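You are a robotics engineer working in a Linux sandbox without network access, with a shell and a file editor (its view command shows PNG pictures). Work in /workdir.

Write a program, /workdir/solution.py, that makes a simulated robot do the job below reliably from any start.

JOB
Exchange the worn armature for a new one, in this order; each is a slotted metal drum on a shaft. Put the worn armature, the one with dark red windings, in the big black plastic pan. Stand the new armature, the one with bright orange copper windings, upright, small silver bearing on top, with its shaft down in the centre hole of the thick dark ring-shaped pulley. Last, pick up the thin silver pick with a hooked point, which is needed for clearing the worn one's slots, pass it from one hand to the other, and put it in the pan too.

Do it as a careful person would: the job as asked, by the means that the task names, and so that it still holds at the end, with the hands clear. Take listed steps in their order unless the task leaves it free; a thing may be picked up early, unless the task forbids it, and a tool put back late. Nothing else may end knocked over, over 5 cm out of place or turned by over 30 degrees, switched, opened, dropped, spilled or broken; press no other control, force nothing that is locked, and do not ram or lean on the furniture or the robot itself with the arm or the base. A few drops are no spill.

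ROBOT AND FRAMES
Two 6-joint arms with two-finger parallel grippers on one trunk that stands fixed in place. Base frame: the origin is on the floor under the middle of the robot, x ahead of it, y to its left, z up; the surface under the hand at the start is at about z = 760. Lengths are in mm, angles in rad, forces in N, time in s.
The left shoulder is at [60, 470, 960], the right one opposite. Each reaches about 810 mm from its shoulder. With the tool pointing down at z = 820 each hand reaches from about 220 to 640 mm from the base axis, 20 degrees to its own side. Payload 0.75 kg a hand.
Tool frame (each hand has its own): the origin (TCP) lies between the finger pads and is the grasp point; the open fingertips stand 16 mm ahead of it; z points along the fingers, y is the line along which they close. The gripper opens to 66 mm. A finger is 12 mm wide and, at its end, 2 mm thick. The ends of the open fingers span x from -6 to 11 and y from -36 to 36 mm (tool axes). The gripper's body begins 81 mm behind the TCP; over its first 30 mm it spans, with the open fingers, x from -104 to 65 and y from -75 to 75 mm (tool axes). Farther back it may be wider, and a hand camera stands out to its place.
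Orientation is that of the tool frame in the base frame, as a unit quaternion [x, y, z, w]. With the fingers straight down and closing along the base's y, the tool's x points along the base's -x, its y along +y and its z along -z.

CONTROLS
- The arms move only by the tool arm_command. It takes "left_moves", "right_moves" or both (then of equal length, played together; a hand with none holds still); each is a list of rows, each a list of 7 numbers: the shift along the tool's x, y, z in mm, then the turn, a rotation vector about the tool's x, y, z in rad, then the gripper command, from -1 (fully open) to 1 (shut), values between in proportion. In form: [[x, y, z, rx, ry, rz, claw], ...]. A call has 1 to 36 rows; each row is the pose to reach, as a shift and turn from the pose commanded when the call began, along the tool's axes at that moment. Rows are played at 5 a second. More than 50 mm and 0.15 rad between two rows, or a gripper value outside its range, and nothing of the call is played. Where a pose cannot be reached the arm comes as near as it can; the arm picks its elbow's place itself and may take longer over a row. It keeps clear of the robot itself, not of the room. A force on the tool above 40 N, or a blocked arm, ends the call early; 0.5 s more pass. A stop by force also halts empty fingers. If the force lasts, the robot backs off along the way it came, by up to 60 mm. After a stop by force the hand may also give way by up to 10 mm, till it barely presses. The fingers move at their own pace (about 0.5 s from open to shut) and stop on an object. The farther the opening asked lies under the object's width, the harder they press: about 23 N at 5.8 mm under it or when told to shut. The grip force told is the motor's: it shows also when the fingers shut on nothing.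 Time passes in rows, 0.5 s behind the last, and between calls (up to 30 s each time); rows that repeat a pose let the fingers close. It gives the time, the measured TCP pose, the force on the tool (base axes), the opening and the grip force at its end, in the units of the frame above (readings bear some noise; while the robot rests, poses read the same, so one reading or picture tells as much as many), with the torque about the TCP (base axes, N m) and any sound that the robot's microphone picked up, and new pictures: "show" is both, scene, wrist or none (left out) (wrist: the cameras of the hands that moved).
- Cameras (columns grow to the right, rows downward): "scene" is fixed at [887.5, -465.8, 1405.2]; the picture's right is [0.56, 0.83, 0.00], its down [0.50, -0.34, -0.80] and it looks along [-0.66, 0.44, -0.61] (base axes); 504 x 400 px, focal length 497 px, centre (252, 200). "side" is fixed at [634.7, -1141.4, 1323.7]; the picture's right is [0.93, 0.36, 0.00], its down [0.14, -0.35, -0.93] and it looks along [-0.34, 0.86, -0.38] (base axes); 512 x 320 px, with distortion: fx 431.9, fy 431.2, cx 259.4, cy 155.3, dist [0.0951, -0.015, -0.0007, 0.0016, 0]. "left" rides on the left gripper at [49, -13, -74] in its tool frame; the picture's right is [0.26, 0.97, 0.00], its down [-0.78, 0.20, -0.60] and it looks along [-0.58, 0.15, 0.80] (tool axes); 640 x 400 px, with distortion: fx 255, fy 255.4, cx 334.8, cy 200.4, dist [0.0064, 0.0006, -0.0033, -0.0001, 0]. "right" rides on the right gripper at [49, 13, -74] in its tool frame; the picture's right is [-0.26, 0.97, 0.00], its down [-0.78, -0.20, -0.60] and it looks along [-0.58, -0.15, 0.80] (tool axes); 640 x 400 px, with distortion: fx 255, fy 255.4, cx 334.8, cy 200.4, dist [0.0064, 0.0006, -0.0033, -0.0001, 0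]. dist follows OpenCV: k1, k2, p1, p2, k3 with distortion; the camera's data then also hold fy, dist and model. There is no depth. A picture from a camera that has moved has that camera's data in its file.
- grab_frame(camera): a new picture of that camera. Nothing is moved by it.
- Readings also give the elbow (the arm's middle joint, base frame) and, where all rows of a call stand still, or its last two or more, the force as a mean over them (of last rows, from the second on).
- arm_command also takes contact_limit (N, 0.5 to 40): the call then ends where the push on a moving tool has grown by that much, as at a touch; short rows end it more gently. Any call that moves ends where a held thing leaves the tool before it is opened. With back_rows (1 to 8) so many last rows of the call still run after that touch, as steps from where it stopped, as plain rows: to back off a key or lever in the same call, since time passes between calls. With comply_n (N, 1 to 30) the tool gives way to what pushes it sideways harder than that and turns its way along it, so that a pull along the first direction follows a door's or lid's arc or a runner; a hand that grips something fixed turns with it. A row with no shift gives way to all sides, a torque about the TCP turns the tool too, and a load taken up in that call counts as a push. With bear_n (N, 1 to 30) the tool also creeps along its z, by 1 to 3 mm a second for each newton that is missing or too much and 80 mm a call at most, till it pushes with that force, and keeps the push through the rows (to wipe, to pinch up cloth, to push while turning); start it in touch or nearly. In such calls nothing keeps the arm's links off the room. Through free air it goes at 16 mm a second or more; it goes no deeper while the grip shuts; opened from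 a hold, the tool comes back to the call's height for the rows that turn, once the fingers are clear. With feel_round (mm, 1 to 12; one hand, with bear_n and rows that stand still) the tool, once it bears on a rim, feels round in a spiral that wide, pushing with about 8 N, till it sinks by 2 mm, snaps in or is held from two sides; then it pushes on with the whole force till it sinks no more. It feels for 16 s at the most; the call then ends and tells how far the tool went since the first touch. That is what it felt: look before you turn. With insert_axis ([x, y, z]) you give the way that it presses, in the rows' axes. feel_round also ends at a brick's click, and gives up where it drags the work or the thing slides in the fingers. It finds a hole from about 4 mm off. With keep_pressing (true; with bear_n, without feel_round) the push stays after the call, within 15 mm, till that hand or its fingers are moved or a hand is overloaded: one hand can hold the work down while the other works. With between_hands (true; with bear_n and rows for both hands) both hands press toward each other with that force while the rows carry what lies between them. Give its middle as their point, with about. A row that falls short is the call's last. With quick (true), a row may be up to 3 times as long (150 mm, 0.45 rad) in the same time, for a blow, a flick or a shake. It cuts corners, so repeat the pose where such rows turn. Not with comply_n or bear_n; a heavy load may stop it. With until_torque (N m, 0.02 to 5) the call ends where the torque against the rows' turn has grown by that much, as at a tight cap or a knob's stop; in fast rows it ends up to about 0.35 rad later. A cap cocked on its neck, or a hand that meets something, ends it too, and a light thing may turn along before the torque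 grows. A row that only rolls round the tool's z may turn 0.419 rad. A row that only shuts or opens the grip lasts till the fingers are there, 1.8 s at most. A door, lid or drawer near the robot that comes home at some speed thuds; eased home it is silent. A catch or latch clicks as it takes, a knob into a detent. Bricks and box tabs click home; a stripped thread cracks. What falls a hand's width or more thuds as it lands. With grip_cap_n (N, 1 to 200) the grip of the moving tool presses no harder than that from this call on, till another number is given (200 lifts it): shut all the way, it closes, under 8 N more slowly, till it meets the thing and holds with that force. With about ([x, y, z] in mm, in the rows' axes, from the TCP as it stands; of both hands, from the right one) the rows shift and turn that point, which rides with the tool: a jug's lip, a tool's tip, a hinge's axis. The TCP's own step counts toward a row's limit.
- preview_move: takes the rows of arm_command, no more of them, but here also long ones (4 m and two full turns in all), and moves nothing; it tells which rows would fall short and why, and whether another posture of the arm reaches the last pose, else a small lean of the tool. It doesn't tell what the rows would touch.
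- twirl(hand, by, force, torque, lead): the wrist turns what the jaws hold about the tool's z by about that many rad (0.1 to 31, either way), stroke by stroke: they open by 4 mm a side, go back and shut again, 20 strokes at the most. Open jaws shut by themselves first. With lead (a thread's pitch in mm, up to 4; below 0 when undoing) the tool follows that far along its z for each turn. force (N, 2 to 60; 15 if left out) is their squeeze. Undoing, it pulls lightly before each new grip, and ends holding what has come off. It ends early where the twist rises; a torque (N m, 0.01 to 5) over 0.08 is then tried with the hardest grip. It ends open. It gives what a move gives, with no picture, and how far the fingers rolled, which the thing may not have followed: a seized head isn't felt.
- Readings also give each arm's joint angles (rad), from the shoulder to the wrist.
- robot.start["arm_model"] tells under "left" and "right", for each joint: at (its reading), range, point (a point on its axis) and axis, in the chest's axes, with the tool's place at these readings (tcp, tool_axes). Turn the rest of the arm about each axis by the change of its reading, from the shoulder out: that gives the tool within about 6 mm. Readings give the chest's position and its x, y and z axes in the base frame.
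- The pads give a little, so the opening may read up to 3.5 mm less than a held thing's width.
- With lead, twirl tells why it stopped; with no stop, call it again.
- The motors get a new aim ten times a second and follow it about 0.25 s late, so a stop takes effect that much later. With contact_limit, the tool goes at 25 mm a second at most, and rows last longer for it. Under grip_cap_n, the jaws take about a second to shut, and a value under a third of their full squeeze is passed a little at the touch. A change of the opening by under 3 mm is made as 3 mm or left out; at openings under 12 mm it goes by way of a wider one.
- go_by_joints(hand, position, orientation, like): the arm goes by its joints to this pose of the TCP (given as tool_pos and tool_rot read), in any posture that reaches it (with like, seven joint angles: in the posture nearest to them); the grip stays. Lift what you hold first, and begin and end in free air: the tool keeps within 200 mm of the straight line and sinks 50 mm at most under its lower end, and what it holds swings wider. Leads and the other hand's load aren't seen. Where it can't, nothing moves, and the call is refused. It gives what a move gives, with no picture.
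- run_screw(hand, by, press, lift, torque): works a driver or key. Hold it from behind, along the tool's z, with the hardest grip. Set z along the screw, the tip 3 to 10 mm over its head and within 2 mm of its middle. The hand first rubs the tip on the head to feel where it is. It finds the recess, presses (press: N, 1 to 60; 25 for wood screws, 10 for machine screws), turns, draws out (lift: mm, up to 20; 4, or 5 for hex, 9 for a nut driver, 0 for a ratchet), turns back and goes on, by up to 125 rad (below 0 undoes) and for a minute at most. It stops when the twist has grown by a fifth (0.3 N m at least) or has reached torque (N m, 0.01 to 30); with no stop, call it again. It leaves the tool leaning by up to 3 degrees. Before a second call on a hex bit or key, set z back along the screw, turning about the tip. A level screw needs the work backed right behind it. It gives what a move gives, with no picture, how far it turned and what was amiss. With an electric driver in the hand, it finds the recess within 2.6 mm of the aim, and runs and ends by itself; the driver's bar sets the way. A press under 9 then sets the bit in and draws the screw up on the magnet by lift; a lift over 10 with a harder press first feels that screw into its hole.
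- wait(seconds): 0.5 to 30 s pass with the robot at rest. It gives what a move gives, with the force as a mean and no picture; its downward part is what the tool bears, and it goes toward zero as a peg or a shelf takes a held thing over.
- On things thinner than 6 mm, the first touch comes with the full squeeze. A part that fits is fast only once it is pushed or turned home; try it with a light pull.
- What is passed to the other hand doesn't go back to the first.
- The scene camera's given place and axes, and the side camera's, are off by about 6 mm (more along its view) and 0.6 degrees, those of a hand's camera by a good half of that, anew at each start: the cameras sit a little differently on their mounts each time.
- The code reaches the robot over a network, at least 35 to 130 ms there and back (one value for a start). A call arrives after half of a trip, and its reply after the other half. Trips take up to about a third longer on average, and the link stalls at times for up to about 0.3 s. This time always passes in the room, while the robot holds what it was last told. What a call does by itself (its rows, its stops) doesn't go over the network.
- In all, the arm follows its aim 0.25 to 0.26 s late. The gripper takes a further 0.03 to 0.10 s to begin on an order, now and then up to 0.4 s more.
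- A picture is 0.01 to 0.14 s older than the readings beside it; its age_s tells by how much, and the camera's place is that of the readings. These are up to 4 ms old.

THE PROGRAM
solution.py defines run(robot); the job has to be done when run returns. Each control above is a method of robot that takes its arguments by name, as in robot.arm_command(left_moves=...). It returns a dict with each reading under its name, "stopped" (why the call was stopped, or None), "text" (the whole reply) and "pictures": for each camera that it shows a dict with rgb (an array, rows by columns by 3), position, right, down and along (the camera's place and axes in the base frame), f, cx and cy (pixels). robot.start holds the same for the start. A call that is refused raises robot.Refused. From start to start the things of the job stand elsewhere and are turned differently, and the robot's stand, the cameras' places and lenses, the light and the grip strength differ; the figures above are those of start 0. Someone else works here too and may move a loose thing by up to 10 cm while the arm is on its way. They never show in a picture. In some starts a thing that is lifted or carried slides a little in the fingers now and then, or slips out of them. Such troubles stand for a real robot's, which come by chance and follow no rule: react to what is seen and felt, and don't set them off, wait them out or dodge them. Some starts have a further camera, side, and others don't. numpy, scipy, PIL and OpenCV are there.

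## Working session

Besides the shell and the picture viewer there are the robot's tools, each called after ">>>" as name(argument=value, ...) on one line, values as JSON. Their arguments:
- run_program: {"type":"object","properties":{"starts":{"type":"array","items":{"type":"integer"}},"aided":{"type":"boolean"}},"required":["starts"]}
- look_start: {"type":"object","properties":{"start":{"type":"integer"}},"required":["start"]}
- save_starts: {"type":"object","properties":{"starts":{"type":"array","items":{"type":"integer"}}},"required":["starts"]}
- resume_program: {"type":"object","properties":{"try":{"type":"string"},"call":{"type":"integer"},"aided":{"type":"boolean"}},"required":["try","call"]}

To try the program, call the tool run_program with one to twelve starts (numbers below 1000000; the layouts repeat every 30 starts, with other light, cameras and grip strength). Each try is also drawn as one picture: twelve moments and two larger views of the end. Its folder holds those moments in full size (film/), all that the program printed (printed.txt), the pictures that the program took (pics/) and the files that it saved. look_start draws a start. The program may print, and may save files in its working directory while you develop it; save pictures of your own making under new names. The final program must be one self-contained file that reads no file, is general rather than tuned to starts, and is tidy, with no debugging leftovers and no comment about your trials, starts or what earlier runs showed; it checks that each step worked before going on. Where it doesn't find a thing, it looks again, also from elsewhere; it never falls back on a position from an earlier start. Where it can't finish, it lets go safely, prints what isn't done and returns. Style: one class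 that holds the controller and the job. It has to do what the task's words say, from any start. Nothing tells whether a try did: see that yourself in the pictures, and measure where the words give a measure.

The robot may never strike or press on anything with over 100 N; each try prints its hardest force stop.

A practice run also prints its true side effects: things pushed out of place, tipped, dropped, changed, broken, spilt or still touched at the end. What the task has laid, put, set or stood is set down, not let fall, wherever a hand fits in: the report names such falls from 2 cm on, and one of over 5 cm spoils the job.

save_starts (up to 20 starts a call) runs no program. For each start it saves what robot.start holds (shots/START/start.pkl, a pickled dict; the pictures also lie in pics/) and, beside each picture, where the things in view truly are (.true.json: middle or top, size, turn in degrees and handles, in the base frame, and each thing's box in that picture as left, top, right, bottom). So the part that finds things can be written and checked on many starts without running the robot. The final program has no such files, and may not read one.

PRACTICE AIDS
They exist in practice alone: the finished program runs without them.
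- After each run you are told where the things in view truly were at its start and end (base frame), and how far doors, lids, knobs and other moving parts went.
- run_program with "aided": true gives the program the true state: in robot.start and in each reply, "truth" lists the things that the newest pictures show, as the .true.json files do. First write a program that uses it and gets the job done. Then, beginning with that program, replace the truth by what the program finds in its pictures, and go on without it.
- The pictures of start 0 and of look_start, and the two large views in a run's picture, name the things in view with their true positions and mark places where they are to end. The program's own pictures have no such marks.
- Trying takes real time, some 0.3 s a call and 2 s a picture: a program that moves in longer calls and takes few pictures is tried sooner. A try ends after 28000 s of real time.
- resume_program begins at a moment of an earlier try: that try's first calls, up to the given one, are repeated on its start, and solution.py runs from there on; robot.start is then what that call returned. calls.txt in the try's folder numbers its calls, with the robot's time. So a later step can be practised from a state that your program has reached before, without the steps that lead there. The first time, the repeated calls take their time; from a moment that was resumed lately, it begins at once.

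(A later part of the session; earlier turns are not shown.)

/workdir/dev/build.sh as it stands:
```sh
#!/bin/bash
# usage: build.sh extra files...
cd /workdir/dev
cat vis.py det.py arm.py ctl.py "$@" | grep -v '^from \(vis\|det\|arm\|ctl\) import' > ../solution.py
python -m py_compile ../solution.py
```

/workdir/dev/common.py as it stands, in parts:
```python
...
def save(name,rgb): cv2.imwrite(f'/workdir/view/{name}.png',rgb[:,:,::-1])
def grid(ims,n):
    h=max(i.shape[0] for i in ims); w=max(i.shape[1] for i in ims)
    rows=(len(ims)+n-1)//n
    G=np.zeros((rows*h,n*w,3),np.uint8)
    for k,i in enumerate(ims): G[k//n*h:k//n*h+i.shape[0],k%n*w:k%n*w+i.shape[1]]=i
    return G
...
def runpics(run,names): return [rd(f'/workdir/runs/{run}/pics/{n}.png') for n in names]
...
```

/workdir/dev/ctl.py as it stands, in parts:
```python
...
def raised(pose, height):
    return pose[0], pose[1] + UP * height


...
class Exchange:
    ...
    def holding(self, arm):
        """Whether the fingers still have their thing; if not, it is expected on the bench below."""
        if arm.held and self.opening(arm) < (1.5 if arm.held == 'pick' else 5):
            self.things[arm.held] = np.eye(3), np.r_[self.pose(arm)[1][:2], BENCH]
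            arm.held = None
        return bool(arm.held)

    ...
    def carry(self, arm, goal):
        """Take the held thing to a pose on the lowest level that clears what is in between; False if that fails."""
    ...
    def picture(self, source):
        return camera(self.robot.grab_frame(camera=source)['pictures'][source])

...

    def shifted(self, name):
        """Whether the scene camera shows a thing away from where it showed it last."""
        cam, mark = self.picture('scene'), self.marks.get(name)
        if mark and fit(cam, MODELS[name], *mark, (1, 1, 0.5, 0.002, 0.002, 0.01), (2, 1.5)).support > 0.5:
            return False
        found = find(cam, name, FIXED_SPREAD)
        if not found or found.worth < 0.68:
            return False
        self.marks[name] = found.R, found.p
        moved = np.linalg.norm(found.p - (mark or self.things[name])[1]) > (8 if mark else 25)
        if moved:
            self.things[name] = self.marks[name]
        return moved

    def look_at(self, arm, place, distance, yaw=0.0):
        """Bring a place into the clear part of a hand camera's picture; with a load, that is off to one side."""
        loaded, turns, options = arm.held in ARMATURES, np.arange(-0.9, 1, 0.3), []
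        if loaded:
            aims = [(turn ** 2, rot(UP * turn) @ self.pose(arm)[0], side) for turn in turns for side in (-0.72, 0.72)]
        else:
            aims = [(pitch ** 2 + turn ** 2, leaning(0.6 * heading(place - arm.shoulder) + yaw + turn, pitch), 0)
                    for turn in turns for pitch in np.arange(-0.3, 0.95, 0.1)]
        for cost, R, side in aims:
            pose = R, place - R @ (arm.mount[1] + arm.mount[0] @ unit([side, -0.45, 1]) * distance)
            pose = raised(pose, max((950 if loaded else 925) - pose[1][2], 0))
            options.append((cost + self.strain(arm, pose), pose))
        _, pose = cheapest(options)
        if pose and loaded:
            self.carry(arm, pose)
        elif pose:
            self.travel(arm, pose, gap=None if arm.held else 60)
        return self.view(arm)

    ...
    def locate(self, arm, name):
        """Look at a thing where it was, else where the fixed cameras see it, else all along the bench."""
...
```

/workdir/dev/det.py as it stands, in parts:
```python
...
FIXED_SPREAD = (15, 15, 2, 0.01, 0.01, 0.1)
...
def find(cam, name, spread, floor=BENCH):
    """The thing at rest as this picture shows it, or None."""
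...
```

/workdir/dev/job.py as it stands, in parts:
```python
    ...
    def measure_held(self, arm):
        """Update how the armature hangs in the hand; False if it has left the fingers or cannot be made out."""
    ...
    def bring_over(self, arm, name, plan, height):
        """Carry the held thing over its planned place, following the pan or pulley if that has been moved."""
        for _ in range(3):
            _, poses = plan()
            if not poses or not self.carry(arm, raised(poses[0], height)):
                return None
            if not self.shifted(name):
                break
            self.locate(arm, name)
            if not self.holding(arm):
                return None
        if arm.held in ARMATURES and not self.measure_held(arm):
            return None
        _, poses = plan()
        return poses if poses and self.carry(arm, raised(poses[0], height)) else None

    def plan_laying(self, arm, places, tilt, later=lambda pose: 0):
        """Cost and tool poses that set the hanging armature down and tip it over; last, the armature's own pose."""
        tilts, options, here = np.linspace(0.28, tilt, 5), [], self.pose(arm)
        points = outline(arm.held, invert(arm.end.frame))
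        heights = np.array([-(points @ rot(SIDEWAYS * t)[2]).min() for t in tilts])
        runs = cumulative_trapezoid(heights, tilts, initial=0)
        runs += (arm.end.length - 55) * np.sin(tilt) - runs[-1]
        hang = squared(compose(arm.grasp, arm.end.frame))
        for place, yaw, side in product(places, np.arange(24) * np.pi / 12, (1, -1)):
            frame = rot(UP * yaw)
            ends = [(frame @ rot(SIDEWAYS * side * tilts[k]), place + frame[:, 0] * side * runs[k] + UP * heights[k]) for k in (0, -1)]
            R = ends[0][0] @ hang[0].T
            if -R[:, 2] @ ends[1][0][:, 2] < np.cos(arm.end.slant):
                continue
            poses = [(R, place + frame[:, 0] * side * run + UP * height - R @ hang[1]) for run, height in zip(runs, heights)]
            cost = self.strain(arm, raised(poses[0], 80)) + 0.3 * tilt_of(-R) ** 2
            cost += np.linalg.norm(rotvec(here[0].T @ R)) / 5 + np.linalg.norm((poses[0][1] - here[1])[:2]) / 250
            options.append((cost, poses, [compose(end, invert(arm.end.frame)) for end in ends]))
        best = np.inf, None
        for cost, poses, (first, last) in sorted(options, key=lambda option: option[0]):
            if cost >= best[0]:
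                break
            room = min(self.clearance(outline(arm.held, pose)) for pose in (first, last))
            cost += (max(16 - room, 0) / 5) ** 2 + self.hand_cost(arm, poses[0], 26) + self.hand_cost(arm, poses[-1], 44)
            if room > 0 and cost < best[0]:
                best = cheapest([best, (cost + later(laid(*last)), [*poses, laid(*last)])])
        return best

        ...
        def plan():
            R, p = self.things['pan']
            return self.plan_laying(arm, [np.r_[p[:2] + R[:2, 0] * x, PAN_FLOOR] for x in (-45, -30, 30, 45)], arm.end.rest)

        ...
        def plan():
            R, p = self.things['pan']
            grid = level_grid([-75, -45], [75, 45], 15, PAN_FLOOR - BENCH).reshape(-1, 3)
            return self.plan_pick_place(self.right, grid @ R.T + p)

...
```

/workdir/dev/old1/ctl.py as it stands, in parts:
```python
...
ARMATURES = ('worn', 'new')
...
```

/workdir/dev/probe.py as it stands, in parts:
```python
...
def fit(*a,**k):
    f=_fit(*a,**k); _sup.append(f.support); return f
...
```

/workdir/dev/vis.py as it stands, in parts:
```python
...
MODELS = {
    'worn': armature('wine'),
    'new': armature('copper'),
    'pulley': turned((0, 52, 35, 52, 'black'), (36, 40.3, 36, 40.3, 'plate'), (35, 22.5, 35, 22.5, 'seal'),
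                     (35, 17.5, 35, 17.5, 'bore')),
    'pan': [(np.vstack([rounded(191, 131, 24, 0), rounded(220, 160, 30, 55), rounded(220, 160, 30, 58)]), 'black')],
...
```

```bash
cd /workdir/runs; grep -n "shifted pulley\|spot.*pulley" 016_start18/trace.txt | cut -c1-220; grep -n "shifted pulley\|spot.*pulley\|EVENT" 023_start81/trace.txt | cut -c1-200; ls 023_start81/pics | grep scene
```

```text
6:[7 t20] spot#1 r pulley True [411.5  11.7 790. ] tilt 0 az 0 (s0.81 w1.17) true [420   0 778] tilt 0 yaw -90.0 off [ 0.  -0.   0.  -0.2  0.7 -0.8]
9:[9 t24] spot#3 r pulley True [415.6  -1.  790. ] tilt 0 az 0 (s0.86 w1.23) true [420   0 778] tilt 0 yaw -90.0 off [ 0.  -0.1  0.2 -1.2  2.   0.5]
13:[11 t29] spot#5 r pulley True [417.   -2.1 790. ] tilt 0 az 0 (s0.80 w1.13) true [420   0 778] tilt 0 yaw -90.0 off [ 0.  -0.   0.1 -1.2  2.   1.7]
64:[43 t83] spot#15 l pulley True [422.5  -1.8 790. ] tilt 0 az 0 (s0.85 w1.24) true [420   0 778] tilt 0 yaw -90.0 off [-0.1 -0.3 -0.1 -1.4  0.3  0.1]
67:[45 t88] spot#17 l pulley True [421.5  -1.1 790. ] tilt 0 az 0 (s0.79 w1.17) true [420   0 778] tilt 0 yaw -90.0 off [ 0.1 -0.2 -0.1 -1.8  0.5  0.3]
71:[47 t90] spot#19 l pulley True [419.8  -0.5 790. ] tilt 0 az 0 (s0.79 w1.17) true [420   0 778] tilt 0 yaw -90.0 off [ 0.2 -0.1 -0.1 -1.2  0.7  2.5]
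101:[65 t129] unshifted pulley s0.17 true [373  43 778] tilt 0 yaw -97.0
127:[81 t156] spot#28 r pulley True [376.   40.6 790. ] tilt 0 az 0 (-) (s0.80 w0.93) true [373  43 778] tilt 0 yaw -97.0 off [-0.5 -0.2  0.2 -1.1  1.4  1.8]
130:[83 t160] spot#30 r pulley True [375.9  40.8 790. ] tilt 0 az 0 (s0.86 w1.16) true [373  43 778] tilt 0 yaw -97.0 off [-0.5 -0.2  0.2 -1.1  1.5  2. ]
134:[85 t164] spot#32 r pulley True [375.2  41.1 790. ] tilt 0 az 0 (s0.80 w1.15) true [373  43 778] tilt 0 yaw -97.0 off [-0.5 -0.2  0.2 -1.   1.6  2.1]
175:[113 t229] spot#39 r pulley True [374.7  41.2 790. ] tilt 0 az 0 (s0.82 w1.18) true [373  43 778] tilt 0 yaw -97.0 off [-0.5 -0.2  0.2 -1.   1.6  2.2]
178:[115 t232] spot#41 r pulley True [374.7  41.1 790. ] tilt 0 az 0 (s0.85 w1.18) true [373  43 778] tilt 0 yaw -97.0 off [-0.5 -0.2  0.3 -1.   1.7  2.3]
182:[117 t235] spot#43 r pulley True [374.4  40.7 790. ] tilt 0 az 0 (s0.80 w1.11) true [373  43 778] tilt 0 yaw -97.0 off [-0.5 -0.2  0.3 -1.   1.7  2.3]
206:[133 t265] NOTE shifted pulley s0.12 (s0.77 w0.99) (-) true [373  43 778] tilt 0 yaw -97.0
211:[135 t269] spot#49 r pulley True [373.6  40.4 790. ] tilt 0 az 0 (s0.87 w0.99) true [373  43 778] tilt 0 yaw -97.0 off [-0.4 -0.2  0.3 -0.9  1.7  2.6]
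215:[137 t273] unshifted pulley s0.75 true [373  43 778] tilt 0 yaw -97.0
6:[7 t19] spot#1 r pulley True [473.  -55.3 790. ] tilt 0 az 0 (s0.75 w1.00) true [470 -50 778] tilt 0 yaw -90.0 off [ 0.  -0.1 -0.1 -2.1 -0.3 -0.2]
9:[9 t22] spot#3 r pulley True [481.5 -60.7 790. ] tilt 0 az 0 (s0.83 w1.22) true [470 -50 778] tilt 0 yaw -90.0 off [-0.  -0.  -0.1 -3.6 -0.5  0.2]
13:[11 t25] spot#5 r pulley True [485.4 -58.3 790. ] tilt 0 az 0 (s0.80 w1.17) true [470 -50 778] tilt 0 yaw -90.0 off [-0.2  0.1 -0.1 -3.5 -1.1 -0.2]
65:[44 t78] spot#15 l pulley True [479.4 -49.9 790. ] tilt 0 az 0 (s0.89 w1.32) true [470 -50 778] tilt 0 yaw -90.0 off [ 0.3 -0.2 -0.1 -0.5  0.5 -0.9]
68:[46 t82] spot#17 l pulley True [477.2 -47.8 790. ] tilt 0 az 0 (s0.83 w1.21) true [470 -50 778] tilt 0 yaw -90.0 off [ 1.1 -0.1 -0.1 -1.5  0.8  0.9]
72:[48 t85] spot#19 l pulley True [474.7 -45.3 790. ] tilt 0 az 0 (s0.81 w1.18) true [470 -50 778] tilt 0 yaw -90.0 off [ 1.4 -0.2 -0.2 -1.9  1.4  2. ]
93:[60 t102] EVENT pulley pushed
102:[67 t132] unshifted pulley s0.17 true [412 -81 778] tilt 0 yaw -89.0
128:[83 t160] spot#28 r pulley True [419.1 -79.3 790. ] tilt 0 az 0 (-) (s0.86 w0.99) true [412 -81 778] tilt 0 yaw -89.0 off [ 1.2  0.  -0.1 -3.6 -1.3  0.1]
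131:[85 t164] spot#30 r pulley True [418.9 -79.  790. ] tilt 0 az 0 (s0.77 w0.98) true [412 -81 778] tilt 0 yaw -89.0 off [ 1.2  0.  -0.1 -3.5 -1.3  0.1]
135:[87 t167] spot#32 r pulley True [418.  -79.2 790. ] tilt 0 az 0 (s0.78 w1.18) true [412 -81 778] tilt 0 yaw -89.0 off [ 1.2  0.  -0.1 -3.5 -1.3  0.2]
154:[98 t200] spot#36 r pulley True [418.6 -79.1 790. ] tilt 0 az 0 (s0.80 w0.99) true [412 -81 778] tilt 0 yaw -89.0 off [ 1.2  0.  -0.1 -3.5 -1.3  0.2]
157:[100 t204] spot#38 r pulley True [418.6 -78.9 790. ] tilt 0 az 0 (s0.77 w0.98) true [412 -81 778] tilt 0 yaw -89.0 off [ 1.2  0.  -0.1 -3.5 -1.3  0.2]
161:[102 t206] spot#40 r pulley True [418.  -79.3 790. ] tilt 0 az 0 (s0.78 w1.17) true [412 -81 778] tilt 0 yaw -89.0 off [ 1.2  0.  -0.1 -3.5 -1.3  0.2]
203:[131 t275] spot#47 r pulley True [417.8 -79.6 790. ] tilt 0 az 0 (s0.80 w1.07) true [412 -81 778] tilt 0 yaw -89.0 off [ 1.2  0.  -0.1 -3.4 -1.3  0. ]
206:[133 t280] spot#49 r pulley True [417.7 -79.6 790. ] tilt 0 az 0 (s0.82 w1.22) true [412 -81 778] tilt 0 yaw -89.0 off [ 1.2  0.1 -0.1 -3.5 -1.2  0.1]
210:[135 t282] spot#51 r pulley True [417.4 -79.6 790. ] tilt 0 az 0 (s0.78 w1.18) true [412 -81 778] tilt 0 yaw -89.0 off [ 1.2  0.1 -0.1 -3.4 -1.2  0.1]
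235:[152 t318] NOTE shifted pulley s0.10 (-) (s0.74 w0.83) true [412 -81 778] tilt 0 yaw -89.0
240:[154 t322] spot#57 r pulley True [416.9 -80.2 790. ] tilt 0 az 0 (s0.81 w1.10) true [412 -81 778] tilt 0 yaw -89.0 off [ 1.2  0.1 -0.1 -3.4 -1.1  0.2]
244:[156 t325] unshifted pulley s0.71 true [412 -81 778] tilt 0 yaw -89.0
294:[193 t394] EVENT left loses pick
000_scene.json
000_scene.png
001_scene.json
001_scene.png
015_scene.json
015_scene.png
036_scene.json
036_scene.png
084_scene.json
084_scene.png
183_scene.json
183_scene.png
187_scene.json
187_scene.png
245_scene.json
245_scene.png
271_scene.json
271_scene.png
298_scene.json
298_scene.png
326_scene.json
326_scene.png
350_scene.json
350_scene.png
376_scene.json
376_scene.png
400_scene.json
400_scene.png
```

```bash
cd /workdir/runs; sed -n 72,112p 016_start18/trace.txt | cut -c1-190; ls 016_start18/pics | grep scene.png; ls 023_start65/pics | grep scene.png; cat /workdir/dev/common.py
```

```text
[47 t90] >> new_seated
[47 t90] >> locate left new
[48 t93]  move l [337 194 980] err [-0.2 -0.3  5.9] 1.1 F [ 10 -11  -1] gap 60.10 bend 1.48 
[49 t93] spot#20 l new True [345.9 191.7 815. ] tilt 0 az 0 (s0.62 w0.90) true [344 191 815] tilt 0 yaw -70.0 off [ 0.3 -0.1 -0.1 -1.3  0.5  2.2]
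[49 t93] << new_seated no
[49 t93] >> seat_new
[49 t93] >> take_armature left new
[50 t97]  move l [335 224 934] err [-1.  -0.5  2.2] 0.5 F [10 -7  0] gap 44.10 bend 1.93 
[51 t97] spot#21 l new True [345.8 189.1 815. ] tilt 0 az 0 (s0.62 w0.91) true [344 191 815] tilt 0 yaw -70.0 off [ 0.6 -0.  -0.2 -1.7  0.2  2.3]
[52 t99]  move l [340 204 893] err [-0.  -0.6  1. ] 0.4 F [1 0 6] gap 44.10 bend 1.94 
[53 t99] spot#22 l new True [345.2 188.4 815. ] tilt 0 az 0 (s0.55 w0.86) true [344 191 815] tilt 0 yaw -70.0 off [ 0.7 -0.  -0.1 -1.8  0.2  2.3]
[54 t101]  move l [344 191 861] err [-0.5 -0.2  0.2] 0.3 F [-7  8  2] gap 44.10 bend 1.94 
[55 t101] spot#23 l new True [345.4 187.8 815. ] tilt 0 az 0 (s0.45 w0.75) true [344 191 815] tilt 0 yaw -70.0 off [ 0.7 -0.1 -0.1 -1.9  0.2  2.2]
[56 t102]  move l [344 190 861] err [ 0.8 -0.3  0.1] 0.3 F [-8  7  1] gap 44.10 bend 1.93 
[57 t104]  grip l [36 30 26  0  0] F [-7  5  1] gap 26.10 31.80 
[58 t106]  move l [344 190 886] err [-0.1 -0.2  1.3] 0.3 F [  0  -1 -15] gap 26.10 bend 1.91 
[59 t106] HELD#24 True neck [ 3.7  0.1 13.7] pitch 24 roll 0.2 c [345.2 188.4 841.3] tilt 0 s0.53>0.53 true [344 191 841] tilt 0 yaw -71.0
[59 t106] << take_armature True
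[59 t106] >> rehang left
[59 t106] << rehang True
[59 t106] EVENT pulley pushed
[60 t114]  move r [476 -44 796] err [-3.6  3.  -2.6] 0.9 F [4 2 4] gap 0.00 bend 1.02 
[61 t116]  move r [412   2 796] err [ 5.7 -3.2  1.6] 0.6 F [15 16 -5] gap 0.00 bend 1.07 
[62 t118]  move r [420  -3 916] err [-1.1 -0.5  0.9] 0.1 F [-2 -1 -8] gap 0.00 bend 0.94 
[63 t124]  move r [ 320 -450 1000] err [-0.4  0.5  2.2] 1.0 F [11  2  0] gap 0.00 bend 1.89 
[63 t124] >> bring_over left pulley
[63 t124] >> carry left
[64 t129]  move l [418   1 922] err [ 0.2  1.2 -4.7] 0.7 F [0 2 0] gap 26.10 bend 1.01 
[64 t129] << carry True
[65 t129] unshifted pulley s0.17 true [373  43 778] tilt 0 yaw -97.0
[66 t129] HELD#25 True neck [ 3.6  0.1 13.8] pitch 24 roll 0.1 c [419.7   1.  871.2] tilt 1 s0.46>0.46 true [418   4 870] tilt 0 yaw -50.0
[66 t129] >> carry left
[67 t131]  move l [418   1 922] err [0.3 0.5 2.9] 0.4 F [ 16 -20  -4] gap 26.10 bend 1.01 
[67 t131] << carry True
[67 t131] >> lower_into_pulley left
[68 t132]  move l [418   1 912] err [ 0.8 -0.7  0.5] 0.1 F [ 1 -2  2] gap 26.10 bend 1.02 
[69 t132] HELD#26 True neck [ 3.6  0.1 13.7] pitch 24 roll 0.1 c [420.6  -1.1 866.6] tilt 0 s0.48>0.48 true [419   2 866] tilt 1 yaw -50.0
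[70 t133]  move l [418   1 908] err [-0.6  0.3 -0.6] 0.1 F [ 1 -3  1] gap 26.10 bend 1.04 
[71 t136]  move l [418   1 881] err [-0.6  0.  -0.7] 0.2 F [0 0 1] gap 26.10 bend 1.08 
[71 t136] >> touch_down left
[72 t137]  move l [418   1 872] err [0.2 0.2 0.9] 0.4 F [ 0 -3  1] gap 26.10 bend 1.08 
000_scene.png
001_scene.png
016_scene.png
036_scene.png
082_scene.png
161_scene.png
165_scene.png
239_scene.png
281_scene.png
296_scene.png
000_scene.png
001_scene.png
015_scene.png
036_scene.png
185_scene.png
261_scene.png
265_scene.png
import pickle, json, numpy as np, cv2, glob, os
def load(s):
    d=pickle.load(open(f'/workdir/shots/{s}/start.pkl','rb'))
    T={}
    for f in glob.glob(f'/workdir/shots/{s}/pics/*.true.json'):
        for t in json.load(open(f))['things']:
            T.setdefault(t['name'],t)
    return d,T
def save(name,rgb): cv2.imwrite(f'/workdir/view/{name}.png',rgb[:,:,::-1])
def grid(ims,n):
    h=max(i.shape[0] for i in ims); w=max(i.shape[1] for i in ims)
    rows=(len(ims)+n-1)//n
    G=np.zeros((rows*h,n*w,3),np.uint8)
    for k,i in enumerate(ims): G[k//n*h:k//n*h+i.shape[0],k%n*w:k%n*w+i.shape[1]]=i
    return G
def rd(p): return cv2.imread(p)[:,:,::-1].copy()
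def runpics(run,names): return [rd(f'/workdir/runs/{run}/pics/{n}.png') for n in names]
def proj(c,P):
    R=np.array([c['right'],c['down'],c['along']],float); q=(np.asarray(P,float)-c['position'])@R.T
    x=q[...,0]/q[...,2]; y=q[...,1]/q[...,2]
    if 'dist' in c:
        k1,k2,p1,p2,k3=c['dist']; r2=x*x+y*y; g=1+k1*r2+k2*r2*r2+k3*r2**3
        x,y=x*g+2*p1*x*y+p2*(r2+2*x*x), y*g+p1*(r2+2*y*y)+2*p2*x*y
    return np.stack([c['f']*x+c['cx'],c.get('fy',c['f'])*y+c['cy']],-1)
def rect(c,o,u,v,ur,vr,s):
    U,V=np.meshgrid(np.arange(ur[0],ur[1],1/s),np.arange(vr[1],vr[0],-1/s))
    p=proj(c,np.array(o)+U[...,None]*u+V[...,None]*v).astype(np.float32)
    return cv2.remap(c['rgb'],p[...,0],p[...,1],cv2.INTER_CUBIC)
def ticks(im,ur,vr,s,step=10):
    im=im.copy()
    for u in range(int(np.ceil(ur[0]/step))*step,int(ur[1]),step):
        x=int((u-ur[0])*s); cv2.putText(im,str(u),(x-8,12),0,0.35,(0,255,255),1)
        for v in range(int(np.ceil(vr[0]/step))*step,int(vr[1]),step): cv2.circle(im,(x,int((vr[1]-v)*s)),1,(0,255,255),-1)
    for v in range(int(np.ceil(vr[0]/step))*step,int(vr[1]),step): cv2.putText(im,str(v),(0,int((vr[1]-v)*s)+3),0,0.35,(0,255,255),1)
    return im
def loadcam(V,path,placed=True):
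    d=pickle.load(open(path,'rb')); pic=dict(d['pic']); pic['rgb']=cv2.imdecode(pic['rgb'],1)
    c=V.camera(pic); c.R,c.p=d['R'],d['p']; c.free=np.unpackbits(d['free'])[:c.free.size].reshape(c.free.shape).copy()
    return c,d
```

```bash
cd /workdir/dev; python -c "
from common import *
ims=runpics('016_start18',['082_scene'])+runpics('023_start81',['084_scene'])+runpics('023_start65',['185_scene'])+runpics('023_start81',['298_scene'])
save('a',grid(ims,2))"
```

```text
(no output)
```

View /workdir/view/a.png

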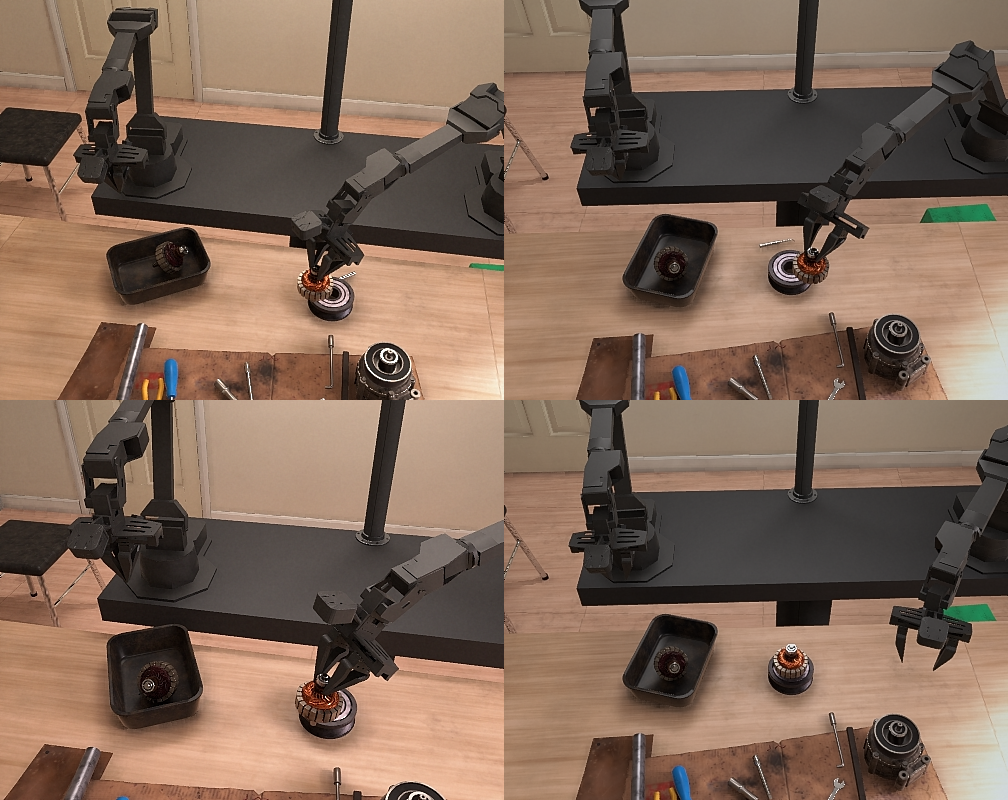

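```bash
cd /workdir/dev; cp job.py old1/job_023.py; cp ctl.py old1/ctl_023.py; python - <<'E'
import re
s=open('ctl.py').read()
a=s.index("    def shifted(self, name):"); b=s.index("    def look_at(")
s=s[:a]+'''    def shifted(self, name):
        """Whether the scene camera no longer shows a thing where it showed it last."""
        cam, mark, support = self.picture('scene'), self.marks.get(name), 0.0
        if mark:
            support = fit(cam, MODELS[name], *mark, (1, 1, 0.5, 0.002, 0.002, 0.01), (2, 1.5)).support
        if support > 0.5:
            return False
        found = find(cam, name, FIXED_SPREAD)
        if not found or found.worth < 0.68:
            return support < 0.35
        self.marks[name] = found.R, found.p
        moved = np.linalg.norm(found.p - (mark or self.things[name])[1]) > (8 if mark else 25)
        if moved:
            self.things[name] = self.marks[name]
        return moved

'''+s[b:]
open('ctl.py','w').write(s)
s=open('job.py').read()
a=s.index("        for _ in range(3):\n            _, poses = plan()"); b=s.index("    def plan_laying(")
s=s[:a]+'''        _, poses = plan()
        if not poses or not self.carry(arm, raised(poses[0], height)):
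            return None
        if self.shifted(name):
            self.locate(arm, name)
        if not self.holding(arm) or (arm.held in ARMATURES and not self.measure_held(arm)):
            return None
        _, poses = plan()
        return poses if poses and self.carry(arm, raised(poses[0], height)) else None

'''+s[b:]
open('job.py','w').write(s)
E
./build.sh job.py probe.py && echo ok
```

```text
ok
```

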